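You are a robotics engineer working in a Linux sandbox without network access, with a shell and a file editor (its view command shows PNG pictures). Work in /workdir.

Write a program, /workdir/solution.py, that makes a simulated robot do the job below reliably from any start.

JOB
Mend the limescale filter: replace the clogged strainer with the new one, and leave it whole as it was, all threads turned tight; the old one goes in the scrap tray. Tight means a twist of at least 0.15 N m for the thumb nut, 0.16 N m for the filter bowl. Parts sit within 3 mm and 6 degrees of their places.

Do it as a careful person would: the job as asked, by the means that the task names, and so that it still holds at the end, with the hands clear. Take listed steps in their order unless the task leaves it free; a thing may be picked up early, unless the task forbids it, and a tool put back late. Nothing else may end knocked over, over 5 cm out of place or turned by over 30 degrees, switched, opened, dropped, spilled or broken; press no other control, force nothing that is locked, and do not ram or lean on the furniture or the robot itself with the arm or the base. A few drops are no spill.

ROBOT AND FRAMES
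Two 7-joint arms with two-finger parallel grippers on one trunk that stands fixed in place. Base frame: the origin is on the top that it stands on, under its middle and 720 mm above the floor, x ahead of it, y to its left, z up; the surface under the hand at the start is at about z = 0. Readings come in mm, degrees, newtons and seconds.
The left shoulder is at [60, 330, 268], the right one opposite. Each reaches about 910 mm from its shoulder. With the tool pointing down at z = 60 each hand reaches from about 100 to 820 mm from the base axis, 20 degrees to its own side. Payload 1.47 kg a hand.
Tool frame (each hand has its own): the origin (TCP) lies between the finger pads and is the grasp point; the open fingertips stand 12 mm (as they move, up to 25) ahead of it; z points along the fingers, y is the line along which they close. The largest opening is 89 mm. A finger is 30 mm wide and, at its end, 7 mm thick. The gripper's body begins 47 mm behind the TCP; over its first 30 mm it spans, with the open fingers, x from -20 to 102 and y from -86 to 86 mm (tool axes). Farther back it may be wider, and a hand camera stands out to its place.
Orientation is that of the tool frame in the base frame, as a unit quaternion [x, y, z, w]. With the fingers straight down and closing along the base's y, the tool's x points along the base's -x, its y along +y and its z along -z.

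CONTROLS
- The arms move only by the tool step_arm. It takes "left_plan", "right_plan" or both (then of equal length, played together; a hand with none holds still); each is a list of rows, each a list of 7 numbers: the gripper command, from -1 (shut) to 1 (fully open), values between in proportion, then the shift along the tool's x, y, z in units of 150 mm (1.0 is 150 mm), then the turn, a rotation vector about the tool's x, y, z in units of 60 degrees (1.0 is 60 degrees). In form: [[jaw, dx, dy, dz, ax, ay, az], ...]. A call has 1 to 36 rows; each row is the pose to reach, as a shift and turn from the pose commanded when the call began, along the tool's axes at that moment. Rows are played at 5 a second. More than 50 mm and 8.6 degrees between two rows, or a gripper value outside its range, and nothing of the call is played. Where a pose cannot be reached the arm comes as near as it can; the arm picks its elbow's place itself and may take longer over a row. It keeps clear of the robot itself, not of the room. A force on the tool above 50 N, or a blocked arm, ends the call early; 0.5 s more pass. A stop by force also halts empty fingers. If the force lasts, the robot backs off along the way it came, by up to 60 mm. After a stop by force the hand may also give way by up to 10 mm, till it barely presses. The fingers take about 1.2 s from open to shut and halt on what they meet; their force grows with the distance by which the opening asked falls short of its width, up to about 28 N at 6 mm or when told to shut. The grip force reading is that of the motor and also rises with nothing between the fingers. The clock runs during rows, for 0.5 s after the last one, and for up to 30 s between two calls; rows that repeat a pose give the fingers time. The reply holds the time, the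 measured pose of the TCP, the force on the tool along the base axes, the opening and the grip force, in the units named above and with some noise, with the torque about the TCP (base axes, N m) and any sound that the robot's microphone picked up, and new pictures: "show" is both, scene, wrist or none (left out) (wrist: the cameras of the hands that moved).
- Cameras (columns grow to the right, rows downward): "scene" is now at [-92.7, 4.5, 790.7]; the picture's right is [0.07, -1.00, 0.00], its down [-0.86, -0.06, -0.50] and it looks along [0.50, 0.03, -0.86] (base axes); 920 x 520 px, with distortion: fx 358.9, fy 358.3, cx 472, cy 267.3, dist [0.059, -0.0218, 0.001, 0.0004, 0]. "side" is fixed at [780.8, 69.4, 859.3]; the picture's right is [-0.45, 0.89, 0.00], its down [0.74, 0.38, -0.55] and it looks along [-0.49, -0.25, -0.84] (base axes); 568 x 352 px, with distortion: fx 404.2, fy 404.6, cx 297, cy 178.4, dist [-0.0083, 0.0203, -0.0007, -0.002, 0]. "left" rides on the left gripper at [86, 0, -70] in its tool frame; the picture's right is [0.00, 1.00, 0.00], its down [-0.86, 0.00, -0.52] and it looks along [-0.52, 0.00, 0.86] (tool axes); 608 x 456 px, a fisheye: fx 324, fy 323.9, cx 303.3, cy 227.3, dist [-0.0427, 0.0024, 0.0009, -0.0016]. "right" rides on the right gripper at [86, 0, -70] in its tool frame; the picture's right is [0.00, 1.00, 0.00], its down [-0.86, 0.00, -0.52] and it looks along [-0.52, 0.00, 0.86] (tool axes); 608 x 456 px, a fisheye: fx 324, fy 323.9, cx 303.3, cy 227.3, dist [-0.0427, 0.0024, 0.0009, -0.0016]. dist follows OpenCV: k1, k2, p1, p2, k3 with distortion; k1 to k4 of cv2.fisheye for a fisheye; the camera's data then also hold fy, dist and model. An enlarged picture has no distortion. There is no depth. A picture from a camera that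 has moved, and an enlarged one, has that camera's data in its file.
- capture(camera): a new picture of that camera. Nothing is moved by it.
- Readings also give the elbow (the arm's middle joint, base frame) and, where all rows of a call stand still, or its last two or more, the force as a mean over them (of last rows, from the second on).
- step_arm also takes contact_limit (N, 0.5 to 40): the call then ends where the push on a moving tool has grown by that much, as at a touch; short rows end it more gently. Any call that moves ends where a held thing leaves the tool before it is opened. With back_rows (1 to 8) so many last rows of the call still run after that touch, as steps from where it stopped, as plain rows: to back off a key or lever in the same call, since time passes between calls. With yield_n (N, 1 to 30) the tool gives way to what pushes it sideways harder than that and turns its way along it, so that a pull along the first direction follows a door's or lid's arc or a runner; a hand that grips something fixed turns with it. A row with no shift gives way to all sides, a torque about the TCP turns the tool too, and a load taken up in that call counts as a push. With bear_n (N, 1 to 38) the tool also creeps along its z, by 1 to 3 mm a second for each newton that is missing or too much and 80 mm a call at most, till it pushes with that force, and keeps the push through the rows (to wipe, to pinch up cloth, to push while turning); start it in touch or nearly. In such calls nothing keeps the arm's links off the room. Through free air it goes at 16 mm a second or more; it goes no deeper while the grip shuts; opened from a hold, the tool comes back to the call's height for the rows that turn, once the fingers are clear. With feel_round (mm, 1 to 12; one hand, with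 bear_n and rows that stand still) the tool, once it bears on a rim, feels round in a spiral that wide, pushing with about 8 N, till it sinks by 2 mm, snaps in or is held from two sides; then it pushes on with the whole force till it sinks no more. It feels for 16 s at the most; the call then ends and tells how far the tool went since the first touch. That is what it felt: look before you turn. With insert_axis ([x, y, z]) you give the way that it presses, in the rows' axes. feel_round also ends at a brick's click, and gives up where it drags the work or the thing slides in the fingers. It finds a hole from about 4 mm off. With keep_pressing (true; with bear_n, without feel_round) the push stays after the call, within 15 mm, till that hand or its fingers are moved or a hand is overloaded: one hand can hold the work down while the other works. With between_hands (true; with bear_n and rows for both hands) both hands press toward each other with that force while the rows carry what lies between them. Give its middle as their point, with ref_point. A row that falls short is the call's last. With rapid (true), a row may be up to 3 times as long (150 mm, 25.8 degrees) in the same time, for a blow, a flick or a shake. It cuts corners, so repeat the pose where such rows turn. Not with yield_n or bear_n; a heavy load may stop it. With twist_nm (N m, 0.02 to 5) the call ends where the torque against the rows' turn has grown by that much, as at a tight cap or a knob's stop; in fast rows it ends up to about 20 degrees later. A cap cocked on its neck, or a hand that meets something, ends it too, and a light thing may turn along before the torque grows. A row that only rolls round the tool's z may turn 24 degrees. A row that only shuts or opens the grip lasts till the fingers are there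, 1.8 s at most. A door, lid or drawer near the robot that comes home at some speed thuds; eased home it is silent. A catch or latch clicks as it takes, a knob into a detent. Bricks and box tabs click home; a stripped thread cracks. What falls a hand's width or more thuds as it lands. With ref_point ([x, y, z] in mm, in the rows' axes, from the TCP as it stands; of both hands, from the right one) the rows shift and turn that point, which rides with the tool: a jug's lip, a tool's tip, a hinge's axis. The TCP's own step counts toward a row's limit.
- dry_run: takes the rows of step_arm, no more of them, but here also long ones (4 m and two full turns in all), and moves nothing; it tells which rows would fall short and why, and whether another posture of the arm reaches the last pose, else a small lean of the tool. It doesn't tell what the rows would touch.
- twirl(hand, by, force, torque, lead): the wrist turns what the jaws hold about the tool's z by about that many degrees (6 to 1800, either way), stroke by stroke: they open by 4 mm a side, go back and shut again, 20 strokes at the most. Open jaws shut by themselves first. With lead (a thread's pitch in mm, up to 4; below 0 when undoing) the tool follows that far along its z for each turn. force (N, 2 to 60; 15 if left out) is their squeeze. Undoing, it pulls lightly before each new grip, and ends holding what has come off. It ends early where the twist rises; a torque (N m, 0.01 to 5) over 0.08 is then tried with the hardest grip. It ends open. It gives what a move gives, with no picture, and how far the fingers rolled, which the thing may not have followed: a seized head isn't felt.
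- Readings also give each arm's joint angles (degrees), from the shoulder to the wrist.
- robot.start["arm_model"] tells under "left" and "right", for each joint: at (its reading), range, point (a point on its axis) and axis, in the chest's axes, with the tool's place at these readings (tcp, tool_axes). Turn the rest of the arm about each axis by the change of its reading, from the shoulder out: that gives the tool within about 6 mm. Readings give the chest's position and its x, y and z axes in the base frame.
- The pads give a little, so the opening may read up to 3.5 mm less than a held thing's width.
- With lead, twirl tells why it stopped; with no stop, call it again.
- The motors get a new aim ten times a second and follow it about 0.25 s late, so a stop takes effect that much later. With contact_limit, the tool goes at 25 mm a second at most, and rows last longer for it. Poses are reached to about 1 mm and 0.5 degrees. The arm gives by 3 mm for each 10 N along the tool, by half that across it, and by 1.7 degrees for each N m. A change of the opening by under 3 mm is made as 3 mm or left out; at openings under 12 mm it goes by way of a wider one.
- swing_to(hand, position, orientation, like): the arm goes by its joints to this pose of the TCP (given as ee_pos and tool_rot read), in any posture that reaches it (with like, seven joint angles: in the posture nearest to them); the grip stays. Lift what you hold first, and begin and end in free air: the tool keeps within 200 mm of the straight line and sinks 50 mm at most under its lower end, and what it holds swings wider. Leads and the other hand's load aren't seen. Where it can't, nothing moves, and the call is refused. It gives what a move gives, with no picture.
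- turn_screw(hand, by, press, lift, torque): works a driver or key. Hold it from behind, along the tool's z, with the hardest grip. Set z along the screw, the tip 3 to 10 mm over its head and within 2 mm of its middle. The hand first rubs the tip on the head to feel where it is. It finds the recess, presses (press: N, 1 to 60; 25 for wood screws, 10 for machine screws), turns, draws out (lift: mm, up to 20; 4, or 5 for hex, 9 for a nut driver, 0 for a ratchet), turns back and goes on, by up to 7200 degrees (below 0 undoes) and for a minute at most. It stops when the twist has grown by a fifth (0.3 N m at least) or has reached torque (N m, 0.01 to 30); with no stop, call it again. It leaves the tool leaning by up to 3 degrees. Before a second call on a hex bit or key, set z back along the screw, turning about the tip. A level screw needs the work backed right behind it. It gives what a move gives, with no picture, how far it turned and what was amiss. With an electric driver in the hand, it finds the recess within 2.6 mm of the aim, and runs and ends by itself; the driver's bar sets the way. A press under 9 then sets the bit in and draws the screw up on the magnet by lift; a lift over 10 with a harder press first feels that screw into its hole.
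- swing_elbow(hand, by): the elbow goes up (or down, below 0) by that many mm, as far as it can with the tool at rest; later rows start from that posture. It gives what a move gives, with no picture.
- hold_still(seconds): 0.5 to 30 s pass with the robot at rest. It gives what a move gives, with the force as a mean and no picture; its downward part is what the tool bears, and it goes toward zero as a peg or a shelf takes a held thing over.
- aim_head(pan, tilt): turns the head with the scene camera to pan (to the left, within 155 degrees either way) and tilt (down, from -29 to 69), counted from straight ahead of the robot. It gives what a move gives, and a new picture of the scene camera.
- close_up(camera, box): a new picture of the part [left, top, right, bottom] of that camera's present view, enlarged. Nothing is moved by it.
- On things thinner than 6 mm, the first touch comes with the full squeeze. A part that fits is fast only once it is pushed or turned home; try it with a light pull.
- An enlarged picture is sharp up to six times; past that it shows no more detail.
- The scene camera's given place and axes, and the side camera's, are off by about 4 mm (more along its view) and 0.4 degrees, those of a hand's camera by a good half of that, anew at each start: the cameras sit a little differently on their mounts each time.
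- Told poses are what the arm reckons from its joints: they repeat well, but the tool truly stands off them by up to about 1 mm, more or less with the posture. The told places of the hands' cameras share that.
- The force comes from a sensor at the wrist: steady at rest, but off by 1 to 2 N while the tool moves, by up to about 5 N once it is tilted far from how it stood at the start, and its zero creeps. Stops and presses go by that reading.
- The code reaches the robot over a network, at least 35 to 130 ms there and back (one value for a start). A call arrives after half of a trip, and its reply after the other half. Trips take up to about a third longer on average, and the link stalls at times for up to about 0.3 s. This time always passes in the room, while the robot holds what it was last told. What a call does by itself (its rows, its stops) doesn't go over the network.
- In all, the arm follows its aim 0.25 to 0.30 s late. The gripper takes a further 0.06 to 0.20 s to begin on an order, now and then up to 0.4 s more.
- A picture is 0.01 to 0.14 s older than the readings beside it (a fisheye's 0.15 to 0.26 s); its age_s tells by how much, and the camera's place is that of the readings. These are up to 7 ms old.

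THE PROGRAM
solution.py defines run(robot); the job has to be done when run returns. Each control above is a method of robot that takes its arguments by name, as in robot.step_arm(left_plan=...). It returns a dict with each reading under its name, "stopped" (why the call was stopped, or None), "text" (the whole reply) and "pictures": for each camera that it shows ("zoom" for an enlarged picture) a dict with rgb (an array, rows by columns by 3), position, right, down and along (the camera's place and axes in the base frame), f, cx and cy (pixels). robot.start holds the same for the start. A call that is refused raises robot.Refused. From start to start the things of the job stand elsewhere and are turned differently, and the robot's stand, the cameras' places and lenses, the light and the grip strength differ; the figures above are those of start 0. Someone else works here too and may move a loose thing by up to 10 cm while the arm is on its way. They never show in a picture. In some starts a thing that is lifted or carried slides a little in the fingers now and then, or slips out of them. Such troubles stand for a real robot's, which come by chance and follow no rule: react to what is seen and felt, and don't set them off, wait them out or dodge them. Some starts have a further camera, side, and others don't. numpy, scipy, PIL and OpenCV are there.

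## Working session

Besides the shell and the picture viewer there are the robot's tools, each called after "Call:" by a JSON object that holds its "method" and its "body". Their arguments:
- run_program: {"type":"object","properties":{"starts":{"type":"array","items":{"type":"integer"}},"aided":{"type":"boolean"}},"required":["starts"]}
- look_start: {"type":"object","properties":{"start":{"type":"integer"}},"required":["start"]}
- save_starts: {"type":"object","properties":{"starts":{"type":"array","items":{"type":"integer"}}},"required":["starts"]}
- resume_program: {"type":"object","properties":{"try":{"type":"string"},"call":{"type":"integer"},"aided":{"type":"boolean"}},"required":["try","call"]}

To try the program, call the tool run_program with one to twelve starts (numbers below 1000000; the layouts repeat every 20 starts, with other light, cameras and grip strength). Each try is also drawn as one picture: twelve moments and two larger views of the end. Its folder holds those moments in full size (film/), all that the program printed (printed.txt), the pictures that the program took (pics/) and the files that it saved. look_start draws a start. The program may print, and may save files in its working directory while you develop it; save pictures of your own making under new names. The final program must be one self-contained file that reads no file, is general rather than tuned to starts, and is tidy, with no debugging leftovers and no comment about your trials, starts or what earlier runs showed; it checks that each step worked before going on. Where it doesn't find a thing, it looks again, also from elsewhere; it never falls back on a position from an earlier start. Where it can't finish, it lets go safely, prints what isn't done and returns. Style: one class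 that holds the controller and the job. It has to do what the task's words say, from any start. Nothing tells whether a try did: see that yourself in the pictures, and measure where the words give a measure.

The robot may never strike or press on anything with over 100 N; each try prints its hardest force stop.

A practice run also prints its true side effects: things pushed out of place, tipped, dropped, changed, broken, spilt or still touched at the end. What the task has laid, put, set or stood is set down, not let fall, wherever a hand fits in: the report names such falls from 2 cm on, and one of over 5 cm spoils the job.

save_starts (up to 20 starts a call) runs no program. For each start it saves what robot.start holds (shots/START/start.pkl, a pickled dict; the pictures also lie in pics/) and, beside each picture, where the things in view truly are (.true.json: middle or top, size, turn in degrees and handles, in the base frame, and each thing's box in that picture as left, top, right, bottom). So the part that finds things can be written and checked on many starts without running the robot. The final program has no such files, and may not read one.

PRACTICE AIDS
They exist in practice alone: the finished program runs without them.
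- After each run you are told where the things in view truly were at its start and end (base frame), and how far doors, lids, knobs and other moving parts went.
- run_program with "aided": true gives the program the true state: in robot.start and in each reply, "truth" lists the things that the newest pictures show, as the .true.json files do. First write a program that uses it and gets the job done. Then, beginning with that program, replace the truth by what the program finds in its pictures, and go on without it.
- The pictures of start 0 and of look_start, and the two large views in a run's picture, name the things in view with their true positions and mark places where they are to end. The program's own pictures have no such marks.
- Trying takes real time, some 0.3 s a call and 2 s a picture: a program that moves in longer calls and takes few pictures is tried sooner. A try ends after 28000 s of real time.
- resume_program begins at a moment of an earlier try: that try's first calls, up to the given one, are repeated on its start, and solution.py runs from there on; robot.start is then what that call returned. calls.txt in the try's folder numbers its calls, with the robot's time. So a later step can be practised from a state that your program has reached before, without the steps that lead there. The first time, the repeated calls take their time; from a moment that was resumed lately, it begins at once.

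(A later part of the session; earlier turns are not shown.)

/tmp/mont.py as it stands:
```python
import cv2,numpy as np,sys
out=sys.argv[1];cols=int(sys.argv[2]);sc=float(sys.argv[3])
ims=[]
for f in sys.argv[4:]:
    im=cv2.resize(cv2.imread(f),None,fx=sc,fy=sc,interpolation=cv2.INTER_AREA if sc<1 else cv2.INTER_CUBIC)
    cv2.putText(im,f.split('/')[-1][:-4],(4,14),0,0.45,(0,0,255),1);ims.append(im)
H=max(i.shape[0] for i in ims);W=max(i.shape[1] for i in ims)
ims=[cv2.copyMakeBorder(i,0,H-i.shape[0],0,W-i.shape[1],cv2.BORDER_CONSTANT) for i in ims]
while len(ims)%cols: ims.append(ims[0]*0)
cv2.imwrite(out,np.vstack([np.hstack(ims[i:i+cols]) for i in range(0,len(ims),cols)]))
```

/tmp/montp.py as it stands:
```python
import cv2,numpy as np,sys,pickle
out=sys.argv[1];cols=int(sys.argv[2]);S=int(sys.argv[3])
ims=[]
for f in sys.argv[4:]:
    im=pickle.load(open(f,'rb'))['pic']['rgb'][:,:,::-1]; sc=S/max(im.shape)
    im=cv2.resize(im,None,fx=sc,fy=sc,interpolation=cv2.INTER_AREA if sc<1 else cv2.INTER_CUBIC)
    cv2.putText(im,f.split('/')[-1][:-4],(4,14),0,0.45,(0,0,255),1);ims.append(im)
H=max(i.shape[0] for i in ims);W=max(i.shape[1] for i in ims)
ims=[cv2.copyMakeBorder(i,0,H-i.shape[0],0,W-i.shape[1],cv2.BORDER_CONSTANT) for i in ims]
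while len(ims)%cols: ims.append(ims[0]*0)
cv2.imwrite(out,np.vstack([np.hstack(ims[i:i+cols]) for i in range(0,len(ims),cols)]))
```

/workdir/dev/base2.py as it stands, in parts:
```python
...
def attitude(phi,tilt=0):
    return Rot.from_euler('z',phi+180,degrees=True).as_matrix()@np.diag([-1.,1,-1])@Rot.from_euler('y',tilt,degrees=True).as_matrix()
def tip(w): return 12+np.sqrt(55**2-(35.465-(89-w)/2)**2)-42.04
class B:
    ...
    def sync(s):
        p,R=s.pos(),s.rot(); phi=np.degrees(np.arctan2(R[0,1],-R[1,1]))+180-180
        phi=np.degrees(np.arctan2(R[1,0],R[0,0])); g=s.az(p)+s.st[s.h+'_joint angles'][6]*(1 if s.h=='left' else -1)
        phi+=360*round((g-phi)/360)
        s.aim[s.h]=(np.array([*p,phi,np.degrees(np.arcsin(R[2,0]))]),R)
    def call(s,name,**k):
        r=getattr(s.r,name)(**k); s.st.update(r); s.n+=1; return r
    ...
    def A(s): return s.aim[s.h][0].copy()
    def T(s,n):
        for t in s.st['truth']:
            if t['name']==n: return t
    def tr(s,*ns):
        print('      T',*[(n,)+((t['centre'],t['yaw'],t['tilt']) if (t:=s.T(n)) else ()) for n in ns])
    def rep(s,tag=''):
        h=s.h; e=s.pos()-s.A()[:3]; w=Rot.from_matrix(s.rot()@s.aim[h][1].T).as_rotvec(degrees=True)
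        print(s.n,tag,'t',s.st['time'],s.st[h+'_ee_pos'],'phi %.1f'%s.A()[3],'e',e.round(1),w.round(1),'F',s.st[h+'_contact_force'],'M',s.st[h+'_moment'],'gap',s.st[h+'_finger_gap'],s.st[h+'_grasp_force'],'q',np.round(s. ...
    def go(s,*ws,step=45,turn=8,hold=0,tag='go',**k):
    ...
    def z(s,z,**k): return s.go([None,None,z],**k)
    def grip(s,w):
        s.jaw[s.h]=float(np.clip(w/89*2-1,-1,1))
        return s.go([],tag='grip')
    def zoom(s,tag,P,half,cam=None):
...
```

```bash
cd /workdir && python3 /tmp/montp.py v/a.png 2 920 runs/007_start{1,2,15,10}/p003_survey.pkl; python3 /tmp/mont.py v/b.png 2 0.6 runs/007_start15/pics/10[3-6]_scene.png; ls runs/006_start0/*.pkl | xargs -n1 basename | tr '\n' ' '
```

```text
p003_survey.pkl p005_wide.pkl p006_cal_filter-bowl.pkl p008_cal_filter-bowl.pkl p010_cal_filter-bowl.pkl p012_cal_filter-bowl.pkl p017_held_filter-bowl.pkl p041_held_filter-bowl.pkl p047_wide_nut.pkl p048_on_thumb-nut.pkl p053_held_thumb-nut.pkl p097_held_thumb-nut.pkl p103_on_softener-cartridge.pkl p107_held_softener-cartridge.pkl p109_held_softener-cartridge.pkl p115_on_carbon-cartridge.pkl p119_held_carbon-cartridge.pkl p121_held_carbon-cartridge.pkl p127_on_spacer-disc.pkl p131_held_spacer-disc.pkl p133_held_spacer-disc.pkl p139_on_clogged-strainer.pkl p144_held_clogged-strainer.pkl p146_held_clogged-strainer.pkl p151_wide_scrap.pkl p153_wide_rod.pkl p154_on_rod.pkl p156_wide_new-strainer.pkl p157_look_new-strainer.pkl p161_held_new-strainer.pkl p163_held_new-strainer.pkl p168_on_new-strainer.pkl p170_wide_spacer-disc.pkl p171_look_spacer-disc.pkl p175_held_spacer-disc.pkl p177_held_spacer-disc.pkl p182_on_spacer-disc.pkl p184_wide_carbon-cartridge.pkl p185_look_carbon-cartridge.pkl p189_held_carbon-cartridge.pkl p191_held_carbon-cartridge.pkl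 p196_on_carbon-cartridge.pkl p198_wide_softener-cartridge.pkl p199_look_softener-cartridge.pkl p203_held_softener-cartridge.pkl p205_held_softener-cartridge.pkl p210_on_softener-cartridge.pkl p212_wide_thumb-nut.pkl p213_look_thumb-nut.pkl p217_held_thumb-nut.pkl p219_held_thumb-nut.pkl p271_held_thumb-nut.pkl p275_wide_filter-bowl.pkl p276_look_filter-bowl.pkl p280_held_filter-bowl.pkl p282_held_filter-bowl.pkl p311_held_filter-bowl.pkl p314_end.pkl 
```

View /workdir/v/a.png

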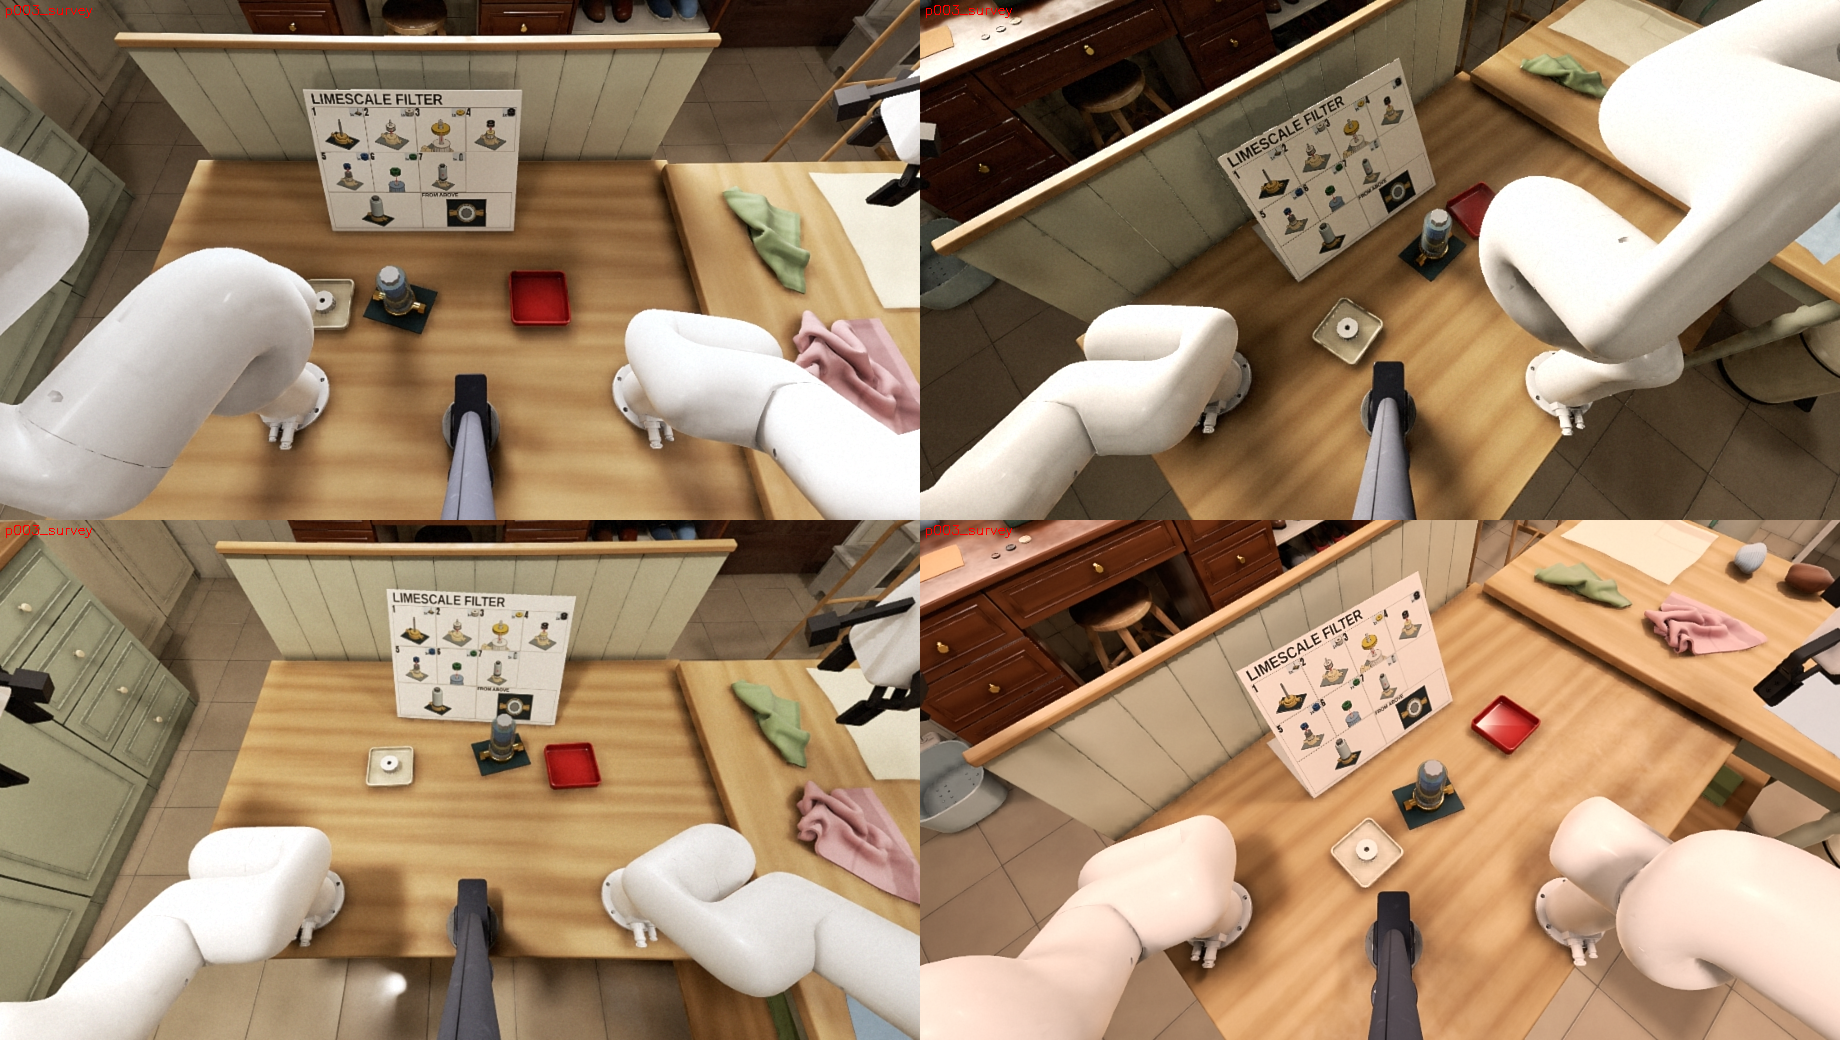

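View /workdir/v/b.png

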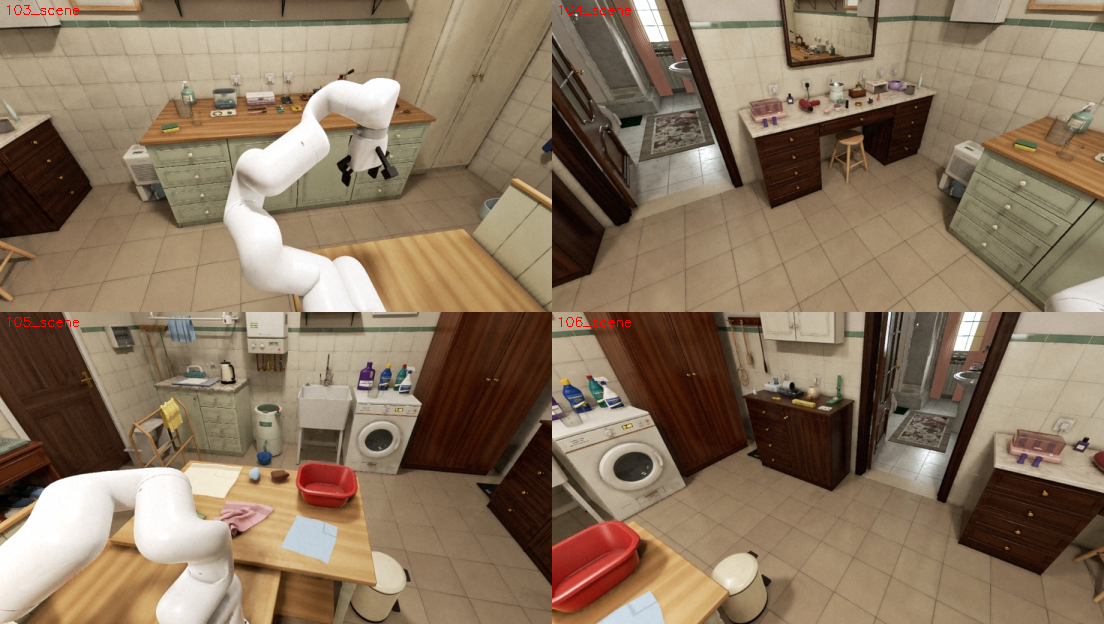

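```bash
cd /workdir && python3 /tmp/montp.py v/a.png 6 320 $(ls runs/006_start0/*.pkl | grep -v -e wide -e survey -e end | head -30)
```

```text
(no output)
```

View /workdir/v/a.png

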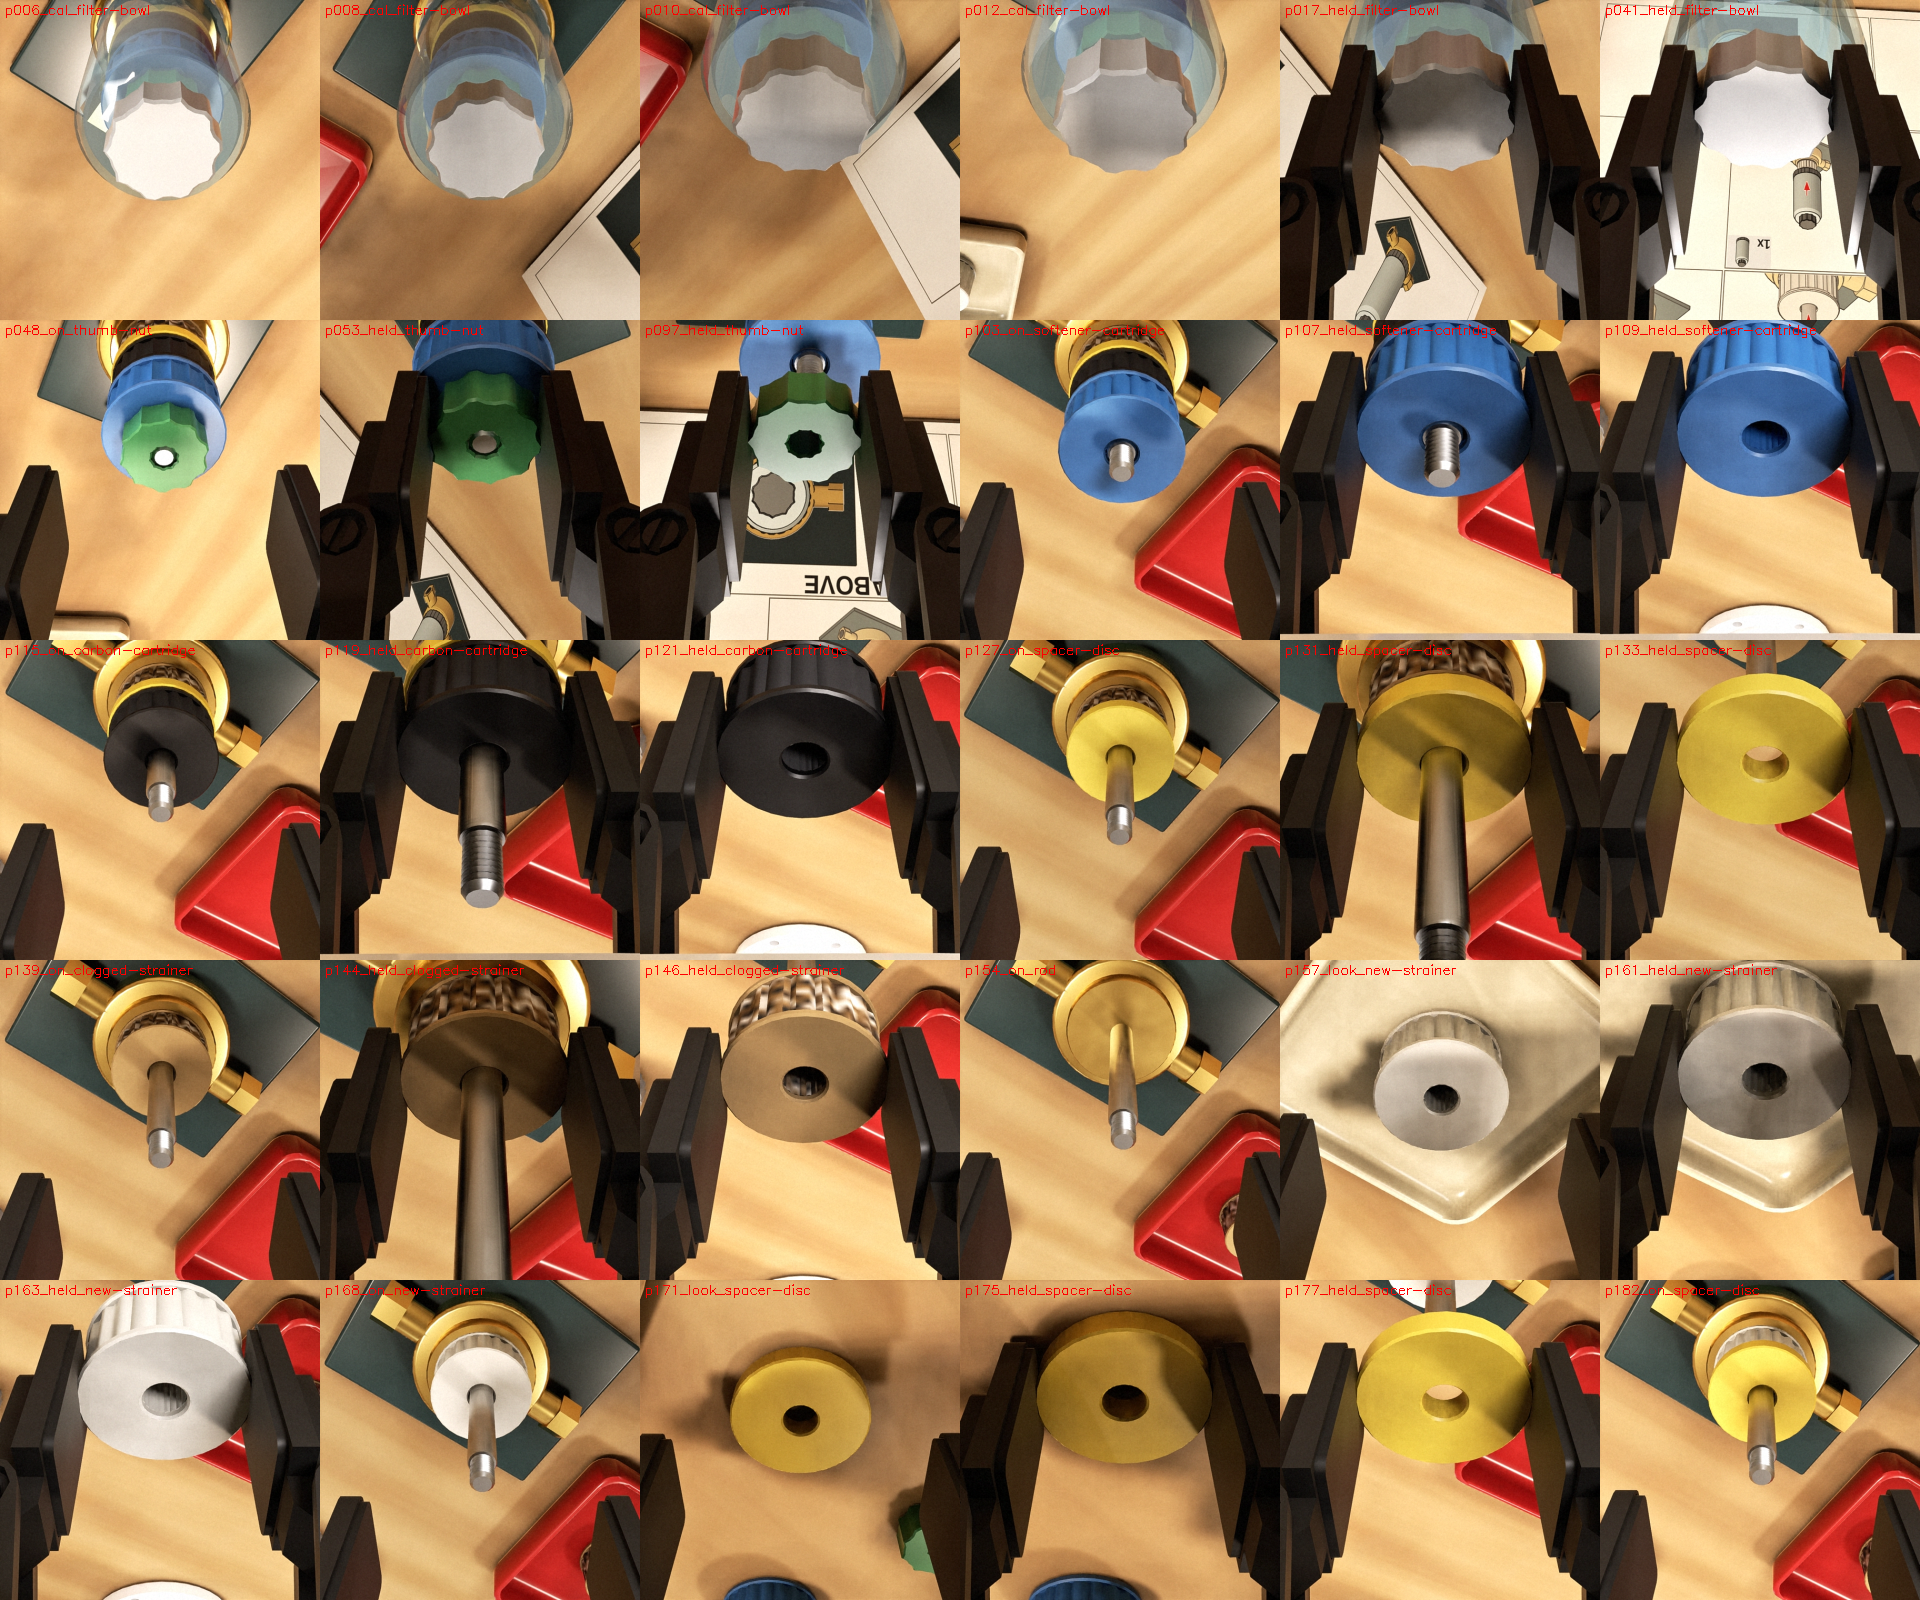

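```bash
cd /workdir && python3 /tmp/montp.py v/a.png 3 608 runs/006_start0/p{005,151,156,184,212,275}_wide*.pkl runs/006_start8/p*wide*{nut,bowl}.pkl; python3 - <<'E'
import pickle
d=pickle.load(open('/workdir/runs/006_start0/p005_wide.pkl','rb'))
print({k:(v if k!='rgb' else v.shape) for k,v in d['pic'].items()})
d=pickle.load(open('/workdir/runs/006_start0/p006_cal_filter-bowl.pkl','rb'))
print({k:(v if k!='rgb' else v.shape) for k,v in d['pic'].items()}); print(d['truth'][:2])
s=pickle.load(open('/workdir/shots/0/start.pkl','rb'))
print(s.keys()); print(s['arm_model'])
E
```

```text
{'position': array([ 455.7, -161.6,  300.3]), 'right': array([-0.8236, -0.5672,  0.0029]), 'down': array([-0.4839,  0.7052,  0.5183]), 'along': array([-0.296 ,  0.4254, -0.8553]), 'f': 324.0, 'cx': 303.3, 'cy': 227.3, 'fy': 323.9, 'dist': array([-0.0427,  0.0024,  0.0009, -0.0016]), 'model': 'fisheye', 'age_s': 0.209, 'rgb': (456, 608, 3)}
{'position': array([ 455.7, -161.8,  300.4]), 'right': array([-0.8237, -0.567 ,  0.0028]), 'down': array([-0.4838,  0.7053,  0.5182]), 'along': array([-0.2958,  0.4255, -0.8553]), 'f': 1162.2, 'cx': 305.1, 'cy': 364.3, 'age_s': 0.212, 'rgb': (608, 608, 3)}
[{'name': 'filter head', 'centre': [406.0, -92.0, 60.0], 'size': [130.0, 100.0, 120.0], 'yaw': -91.0, 'tilt': 0, 'foot_top_z': [0.0, 120.0]}, {'name': 'new strainer', 'centre': [365.0, 209.0, 16.0], 'size': [43.0, 43.0, 22.0], 'yaw': -69.0, 'tilt': 0, 'foot_top_z': [5.0, 27.0]}]
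dict_keys(['stopped', 'text', 'time', 'left_ee_pos', 'left_tool_rot', 'left_contact_force', 'left_moment', 'left_finger_gap', 'left_grasp_force', 'left_joint angles', 'left_elbow', 'right_ee_pos', 'right_tool_rot', 'right_contact_force', 'right_moment', 'right_finger_gap', 'right_grasp_force', 'right_joint angles', 'right_elbow', 'chest position', 'chest axes', 'head pan, tilt', 'pictures', 'arm_model'])
{'left': {'at': [41.83, -18.23, 4.88, 112.32, 1.5, 85.85, -133.71], 'range': [[-175.0, 175.0], [-116.0, 118.0], [-175.0, 175.0], [-3.0, 181.0], [-175.0, 175.0], [-95.0, 178.0], [-175.0, 175.0]], 'point': [[60.0, 330.0, 0.0], [60.0, 330.0, 0.0], [-8.3, 391.1, 278.3], [25.7, 354.7, 294.7], [263.9, 102.0, 347.2], [263.9, 102.0, 347.2], [316.4, 47.1, 250.2]], 'axis': [[0.0, 0.0, -1.0], [0.6669, 0.7451, 0.0], [0.2332, -0.2087, -0.9498], [0.7246, 0.6886, 0.0266], [-0.6884, 0.7217, 0.0724], [0.7236, 0.6902, 0.0005], [-0.0003, -0.0004, 1.0]], 'slides': [False, False, False, False, False, False, False], 'tcp': [316.4, 47.1, 100.4], 'tool_axes': [[-1.0, 0.001, -0.0003], [0.001, 1.0, 0.0004], [0.0003, 0.0004, -1.0]]}, 'right': {'at': [-65.97, -20.79, 44.44, 114.35, 14.53, 81.1, 154.13], 'range': [[-175.0, 175.0], [-116.0, 118.0], [-175.0, 175.0], [-3.0, 181.0], [-175.0, 175.0], [-95.0, 178.0], [-175.0, 175.0]], 'point': [[60.0, -330.0, 0.0], [60.0, -330.0, 0.0], [17.7, -235.0, 274.0], [65.5, -252.1, 287.3], [389.2, -386.6, 308.4], [389.2, -386.6, 308.4], [457.6, -419.6, 211.4]], 'axis': [[0.0, 0.0, 1.0], [0.9133, 0.4072, 0.0], [-0.1445, 0.3241, 0.9349], [0.3855, 0.8886, -0.2485], [0.8898, -0.4292, -0.1547], [0.4344, 0.9007, -0.0007], [-0.0003, -0.0006, -1.0]], 'slides': [False, False, False, False, False, False, False], 'tcp': [457.6, -419.7, 61.6], 'tool_axes': [[-1.0, -0.0022, 0.0003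], [-0.0022, 1.0, -0.0006], [-0.0003, -0.0006, -1.0]]}}
```

View /workdir/v/a.png

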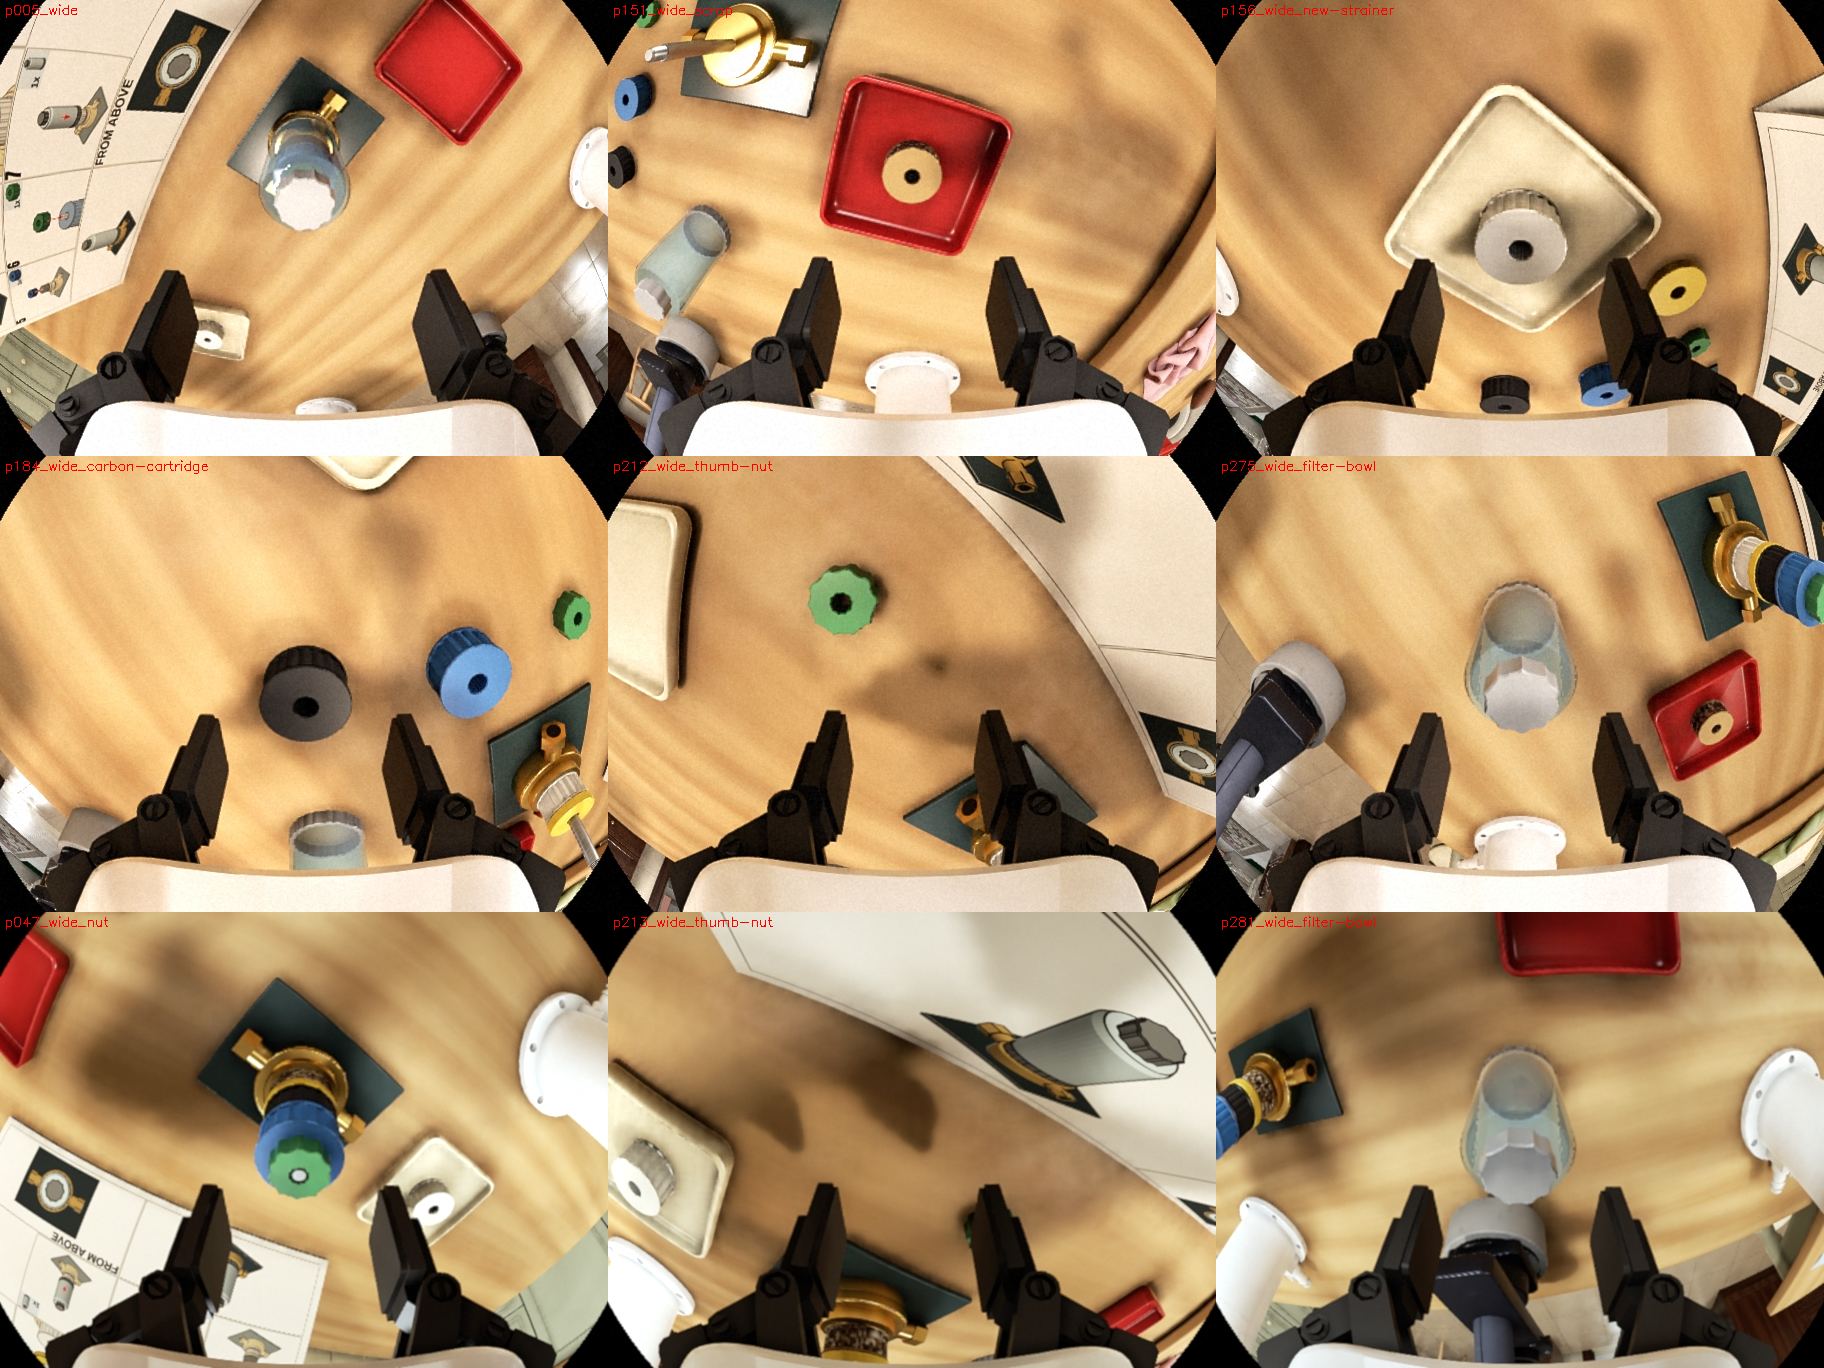

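```bash
cd /workdir && python3 - <<'E'
import re
for s in (1,2,3,7,9,10,12,13,16,17,19):
    L=open(f'runs/007_start{s}/printed.txt').read().split('\n')
    import pickle
    y0=[t for t in pickle.load(open(f'runs/007_start{s}/p047_on_thumb-nut.pkl','rb'))['truth'] if t['name']=='thumb nut'][0]['yaw']
    out=[];p0=None
    for i,l in enumerate(L):
        m=re.match(r'(\d+) (\S+) t (\S+) \[.*?, .*?, (.*?)\] phi (\S+) e (\[.*?\]) (\[.*?\]) F (\[.*?\]) M \[.*?, .*?, (.*?)\] gap (\S+) \S+ q (\[.*?\]) (.*)',l)
        if m and int(m[1])>49:
            if p0 is None: p0=float(m[5])
            if m[2]=='break': out.append(m[9])
            elif m[2] in('slow','tight'):
                y=re.search(r"\], (\S+),",L[i+1]); 
                out.append('%s(%.0f,%.0f,%s%s)'%(m[2][0],float(m[5])-p0,(float(y[1])-y0+180)%360-180 if y else 99,m[9],'S' if 'stopped' in m[12] else '')) if m[2]=='slow' or int(m[1])%3==0 else None
    print(s,' '.join(out))
E
```

```text
1 -0.07 -0.18 0.04 -0.13 -0.08 -0.01 -0.07 -0.05 s(20,99,-0.03) s(12,11,0.04S) s(2,5,0.05) t(2,5,0.06) t(1,5,0.1) t(0,5,0.0) t(-0,5,0.12) t(-6,4,0.21)
2 -0.14 -0.06 -0.16 -0.13 -0.08 -0.1 -0.25 -0.23 s(38,99,-0.3S) s(38,7,-0.26S) s(33,7,-0.03S) t(33,7,-0.02) t(32,6,0.22) t(31,6,0.26) t(30,6,0.26) t(24,0,0.29)
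3 -0.15 -0.05 -0.06 -0.03 0.02 -0.07 -0.15 0.0 s(20,99,0.09) s(10,5,0.06S) s(6,0,-0.07S) t(6,0,0.08) t(5,-1,-0.01) t(4,-1,0.19) t(3,-2,0.24) t(-3,-8,0.27)
7 -0.04 0.05 0.09 0.02 -0.06 -0.09 -0.09 -0.08 s(24,99,-0.01S) s(12,16,-0.04S) s(3,7,0.05) t(2,7,-0.02) t(2,5,0.1) t(1,4,0.19) t(-0,4,0.2) t(-6,-2,0.11)
9 -0.03 -0.07 -0.13 -0.09 -0.09 0.05 -0.08 -0.06 s(20,99,0.05) s(12,13,0.01S) s(3,6,0.04) t(2,6,0.15) t(2,5,0.14) t(1,4,0.11) t(-0,4,0.1) t(-6,-1,0.23)
10 -0.08 -0.06 0.03 -0.11 0.02 -0.08 0.02 -0.08 s(20,99,-0.02) s(2,9,0.01S) s(-3,5,0.08S) t(-3,5,-0.07) t(-4,5,-0.13) t(-5,4,0.19) t(-6,3,0.05) t(-12,-2,0.17)
12 -0.16 0.08 0.05 0.06 -0.13 0.0 -0.12 -0.09 s(20,99,0.04) s(4,6,0.11S) s(-5,-2,0.12) t(-5,-2,0.26) t(-6,-2,0.1) t(-7,-3,0.02) t(-8,-4,0.18) t(-14,-8,0.41)
13 -0.1 0.01 0.03 -0.03 -0.11 -0.03 -0.04 -0.07 s(20,99,0.06) s(7,8,-0.11S) s(-2,3,0.03) t(-3,3,0.12) t(-4,3,0.12) t(-4,2,0.16) t(-5,1,0.2) t(-11,-3,0.27)
16 -0.16 0.02 -0.06 0.05 -0.12 -0.08 0.07 -0.05 s(20,99,0.07) s(12,10,-0.11S) s(6,4,-0.11S) t(5,4,0.09) t(4,3,0.09) t(4,2,0.22) t(3,2,0.18) t(-3,-4,0.39)
17 -0.2 0.05 0.1 0.05 -0.08 0.04 -0.04 -0.07 s(20,99,0.03) s(8,8,0.11S) s(-1,0,0.07) t(-2,0,0.24) t(-2,0,0.04) t(-3,-1,0.26) t(-4,-2,0.29) t(-10,-6,0.41)
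19 0.1 0.1 -0.04 -0.16 -0.05 0.04 0.09 -0.03 s(20,99,0.08) s(10,4,-0.17S) s(7,2,0.14S) t(7,2,0.22) t(6,1,-0.06) t(5,0,0.14) t(4,0,0.1) t(-2,-5,0.41)
```

```bash
cd /workdir && sed -n '/^46 go/,/^64 /p' runs/007_start2/printed.txt | cut -c1-190 | sed 's/q \[.*//' ; grep "T (" runs/007_start2/printed.txt | sed -n '1p;$p'; tail -5 runs/007_start2/calls.txt | cut -c1-300
```

```text
46 go t 87.0 [357.0, -98.6, 165.8] phi 38.0 e [ 0.  -0.6  0.8] [ 0.1 -0.1 -0.1] F [0.2, 0.4, 0.3] M [-0.06, 0.04, 0.0] gap 49.7 0.1 
48 grip t 88.3 [356.9, -98.5, 165.7] phi 38.0 e [-0.1 -0.5  0.7] [ 0.1 -0.1 -0.1] F [0.2, 0.3, 0.2] M [-0.05, 0.03, 0.0] gap 41.8 0.1 
49 go t 90.4 [356.8, -98.2, 134.1] phi 38.0 e [-0.2 -0.2 -0.1] [ 0.2  0.1 -0.1] F [0.3, 0.4, 0.4] M [-0.05, 0.05, 0.01] gap 41.8 0.0 
50 grip t 91.9 [356.9, -98.5, 133.9] phi 38.0 e [-0.1 -0.5 -0.3] [ 0.1 -0.1 -0.2] F [1.7, -1.3, 0.1] M [0.12, 0.16, -0.14] gap 28.4 25.4 
51 break t 93.0 [356.9, -98.4, 133.9] phi 39.5 e [-0.1 -0.4 -0.3] [ 0.1  0.  -0.5] F [0.4, -3.0, 1.1] M [0.04, 0.16, -0.14] gap 28.4 26.4 
52 break t 94.1 [357.0, -98.4, 133.9] phi 41.0 e [ 0.  -0.4 -0.3] [-0.   0.1 -0.4] F [-0.5, -2.7, 1.4] M [-0.16, -0.14, -0.06] gap 28.4 26.1 
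53 break t 95.2 [357.0, -98.3, 133.9] phi 42.5 e [ 0.  -0.3 -0.3] [-0.1  0.1 -0.4] F [1.1, -2.5, 0.8] M [0.01, 0.15, -0.16] gap 28.4 25.9 
54 break t 96.3 [357.0, -98.4, 133.9] phi 44.0 e [ 0.  -0.4 -0.3] [-0.3  0.  -0.2] F [1.2, -2.3, 0.4] M [-0.05, 0.08, -0.13] gap 28.4 26.0 
55 break t 97.4 [357.0, -98.3, 133.9] phi 45.5 e [ 0.  -0.3 -0.3] [-0.3  0.1 -0.4] F [-0.1, -3.2, 1.0] M [0.0, -0.01, -0.08] gap 28.4 25.8 
56 break t 98.5 [357.0, -98.4, 133.9] phi 47.0 e [ 0.  -0.4 -0.3] [ 0.1  0.2 -0.3] F [1.2, -2.9, 0.6] M [-0.09, 0.0, -0.1] gap 28.4 26.1 
57 break t 99.6 [357.1, -98.0, 133.8] phi 48.5 e [ 0.1  0.  -0.4] [-0.1 -0.  -0.7] F [0.0, -0.1, 0.5] M [-0.02, 0.0, -0.25] gap 28.8 25.6 
58 break t 100.7 [357.1, -97.9, 133.7] phi 50.0 e [ 0.1  0.1 -0.5] [-0.1 -0.  -0.3] F [0.0, 0.4, 0.3] M [-0.1, -0.13, -0.23] gap 28.8 25.8 
59 go t 102.2 [357.2, -98.3, 133.9] phi 78.0 e [ 0.2 -0.3 -0.3] [-0.1 -0.1 -0.7] F [0.2, -1.0, 1.1] M [-0.08, 0.12, -0.29] gap 28.8 26.1 
      T ('thumb nut', [357.0, -98.0, 114.0], -35.0, 0)
60 slow t 103.4 [357.2, -97.9, 133.9] phi 76.4 e [0.2 0.1 0. ] [-0.1 -0.1  0. ] F [0.5, 0.4, 0.3] M [-0.01, 0.09, -0.3] gap 28.8 26.1 
61 slow t 104.6 [357.3, -97.8, 133.9] phi 75.5 e [0.3 0.2 0. ] [-0.1 -0.1  0. ] F [0.2, 0.4, 0.9] M [0.03, 0.18, -0.26] gap 28.4 26.2 
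      T ('thumb nut', [357.0, -98.0, 114.0], -35.0, 0)
62 slow t 111.6 [357.6, -97.8, 134.0] phi 71.4 e [0.6 0.2 0. ] [-0.2  0.   0. ] F [0.7, 0.9, 0.2] M [-0.02, -0.1, -0.03] gap 28.1 25.5 
      T ('thumb nut', [357.0, -98.0, 114.0], -35.0, 0)
63 tight t 112.8 [357.6, -97.8, 134.0] phi 71.1 e [0.6 0.2 0. ] [-0.2  0.   0.3] F [-1.9, -0.1, 1.6] M [-0.09, -0.14, -0.02] gap 28.1 25.5 
      T ('thumb nut', [357.0, -98.0, 114.0], -35.0, 0) ('filter head', [357.0, -98.0, 60.0], -42.0, 0)
64 tight t 114.0 [357.6, -97.8, 134.0] phi 70.8 e [0.6 0.2 0. ] [-0.2  0.   0.4] F [0.5, 0.2, 0.6] M [0.01, -0.01, 0.16] gap 28.1 26.2 
      T ('filter bowl', [357.0, -98.0, 86.0], -102.0, 0) ('filter head', [357.0, -98.0, 60.0], -42.0, 0)
      T ('thumb nut', [357.0, -98.0, 114.0], -42.0, 0) ('filter head', [357.0, -98.0, 60.0], -42.0, 0)
82 128.6 s step_arm
83 130.7 s aim_head
84 132.7 s aim_head
85 136.6 s aim_head
86 138.6 s aim_head
```

```bash
cd /workdir && python3 - <<'E'
import pickle,numpy as np
for i in range(20):
    s=pickle.load(open(f'shots/{i}/start.pkl','rb'))
    print(i,*[np.round(s[k]).astype(int).tolist() for k in('left_ee_pos','left_joint angles','right_ee_pos','right_joint angles')],list(s['pictures']) if 'side' not in s['pictures'] else '')
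E
cp dev/base2.py solution.py && cat >> solution.py <<'E'
PARTS={'filter bowl':(38,116,26,12),'thumb nut':(29,12,108,10.5)}
_f=None
def print(*a):
    global _f
    _f=_f or open('log.txt','w')
    _f.write(' '.join(map(str,a))+'\n'); _f.flush()
def run(robot):
    b=B(robot,'right')
    F=np.array(b.T('filter head')['centre'][:2])
    for h,s in(('left',1),('right',-1)):
        b.h=h; b.z(430)
        try:
            r=b.call('swing_to',hand=h,position=[210,590*s,430],orientation=Rot.from_matrix(attitude(60*s)).as_quat().tolist(),like=[-60,-25,0,100,0,100,0])
        except robot.Refused as e: print('refused',e)
        b.sync(); b.rep('swing')
    r=b.call('aim_head',pan=0,tilt=62); b.cam['scene']=r['pictures']['scene']
    pickle.dump(dict(pic=r['pictures']['scene'],truth=r['truth']),open('p003_survey.pkl','wb'))
    r=b.call('close_up',camera='scene',box=[260,160,680,400])
    pickle.dump(dict(pic=r['pictures']['zoom'],truth=r['truth']),open('p004_surveyzoom.pkl','wb'))
    az=b.az(F)
    b.go([*F,330,az-150],[*F,180])
    def zg(n,foot): d,hh,_,dep=PARTS[n]; return foot+hh-dep+tip(d)
    n='filter bowl'
    for i in range(6):
        b.grip(50); b.go([None,None,None,az-150],turn=23.5)
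        if i==0: b.go([*F,zg(n,26)],step=5,contact_limit=5)
        b.grip(0)
        if i==0:
            b.go([None,None,None,az-60]); b.tr(n,'filter head')
            for j in range(10):
                b.go([None,None,None,b.A()[3]-10],turn=4,tag='btight'); b.tr(n,'filter head')
        r=b.go([None,None,b.A()[2]+2*300/360,az+150],turn=23.5,tag='undo'); b.tr(n,'filter head')
        r=b.z(b.A()[2]+4,step=1.5,contact_limit=4,tag='pull')
        if not r['stopped']: break
    xy=(300,-10) if F[1]>50 else (190,-110)
    b.z(zg(n,130),step=12,tag='lift'); b.tr(n)
    b.go([*xy,None,b.az(xy)],[*xy,zg(n,12)])
    b.z(zg(n,-3),step=2,contact_limit=3,tag='set'); b.tr(n)
    b.grip(42); b.z(185)
    b.go([*F,185,az-90],[*F,165],hold=2); b.zoom('on_thumb nut',[*F,100],110)
    b.go([*F,165,az+90],turn=23.5,hold=2); b.zoom('on_thumb nut',[*F,100],110)
    b.go([*F,165,az],turn=23.5)
    n='thumb nut'; b.go([*F,zg(n,108)],step=5,contact_limit=5); b.tr(n,'filter head'); b.grip(0); b.tr(n)
    for j in range(4): b.go([None,None,b.A()[2]+.1,b.A()[3]+30],tag='loose'); b.tr(n,'filter head')
    for j in range(18): b.go([None,None,b.A()[2]-.035*(j<12),b.A()[3]-10],turn=4,tag='tight'); b.tr(n,'filter head')
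    for j in range(4): b.call('hold_still',seconds=.5); b.rep('still')
    print(b.st['text'])
    b.grip(42); b.tr(n,'filter head')
    b.go([None,None,None,az],turn=23.5); b.grip(0); b.tr(n)
    b.go([None,None,None,az+94],turn=23.5,tag='loose'); b.tr(n,'filter head')
    for j in range(3):
        b.go([None,None,None,b.A()[3]-100],turn=6,twist_nm=.25,tag='twist'); b.tr(n,'filter head')
        if b.A()[3]<az-40: break
    b.grip(42); b.tr(n,'filter head')
    b.go([None,None,None,az],turn=23.5); b.grip(0)
    b.go([None,None,None,az+94],turn=23.5,tag='loose'); b.tr(n,'filter head')
    b.call('twirl',hand='right',by=200,torque=.25,lead=1.25); b.sync(); b.rep('twirl'); b.tr(n,'filter head')
    b.jaw['right']=0
    try: b.go([b.A()[0]+2,None,200,b.A()[3]-47],turn=23.5)
    except robot.Refused as e: print('refused',e)
E
```

```text
0 [316, 47, 368] [42, -18, 5, 112, 2, 86, -134] [458, -420, 330] [-66, -21, 44, 114, 14, 81, 154] 
1 [396, 359, 281] [-49, -35, 35, 134, 20, 77, 156] [460, -55, 349] [27, 2, 8, 95, 0, 83, -145] 
2 [317, 44, 368] [44, -18, 3, 112, 1, 86, -133] [665, -330, 216] [-42, 43, 63, 80, -38, 79, -159] 
3 [388, 48, 284] [37, -9, 3, 117, 0, 72, -140] [434, -330, 284] [75, -45, -55, 125, -36, 85, -147] 
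4 [462, 33, 317] [30, 4, 7, 98, 0, 78, -143] [665, -330, 216] [37, 37, -52, 81, 30, 76, 163] 
5 [430, 476, 306] [-29, -16, 6, 120, 2, 76, 157] [528, 2, 287] [17, 21, 23, 82, -8, 79, -140] 
6 [357, 295, 358] [-54, -48, 36, 125, 26, 97, 156] [462, -18, 352] [27, 6, 11, 89, -1, 85, -141] 
7 [379, 98, 316] [49, -17, -11, 119, -3, 77, -141] [550, -330, 317] [106, -40, -80, 98, -39, 91, -151] 
8 [327, 328, 369] [59, -53, -31, 126, -25, 101, -147] [461, -38, 357] [26, 4, 10, 91, -1, 85, -143] 
9 [399, 418, 325] [-57, -31, 32, 125, 16, 82, 149] [462, 34, 283] [36, 13, 8, 92, -2, 75, -137] 
10 [490, 30, 276] [15, 10, 22, 98, -4, 73, -142] [434, -330, 276] [-44, -26, 37, 129, 16, 73, 166] 
11 [319, 28, 369] [34, -16, 12, 110, 3, 86, -134] [384, -347, 365] [74, -53, -44, 119, -34, 102, -144] 
12 [389, 45, 310] [37, -8, 4, 113, 0, 76, -140] [418, -332, 267] [72, -47, -54, 130, -36, 83, -146] 
13 [452, 484, 345] [-69, -15, 41, 109, 10, 83, 150] [501, -6, 265] [16, 15, 24, 93, -6, 73, -139] 
14 [369, 361, 368] [-54, -40, 31, 122, 20, 94, 152] [463, 4, 331] [30, 9, 11, 89, -2, 82, -139] 
15 [384, 76, 296] [40, -13, -2, 119, 0, 74, -142] [361, -290, 356] [73, -51, -38, 124, -29, 98, -138] 
16 [384, 77, 320] [44, -14, -5, 116, -1, 78, -141] [665, -330, 216] [-40, 41, 60, 81, -36, 78, -160] 
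17 [316, 49, 368] [42, -18, 5, 113, 1, 86, -134] [445, -359, 287] [-57, -26, 44, 125, 19, 76, 159] 
18 [318, 43, 368] [39, -18, 7, 112, 2, 86, -134] [665, -330, 216] [-27, 32, 37, 82, -20, 73, -168] 
19 [463, 29, 311] [24, 5, 14, 98, -1, 78, -142] [365, -285, 341] [71, -49, -39, 126, -28, 95, -140] 
```

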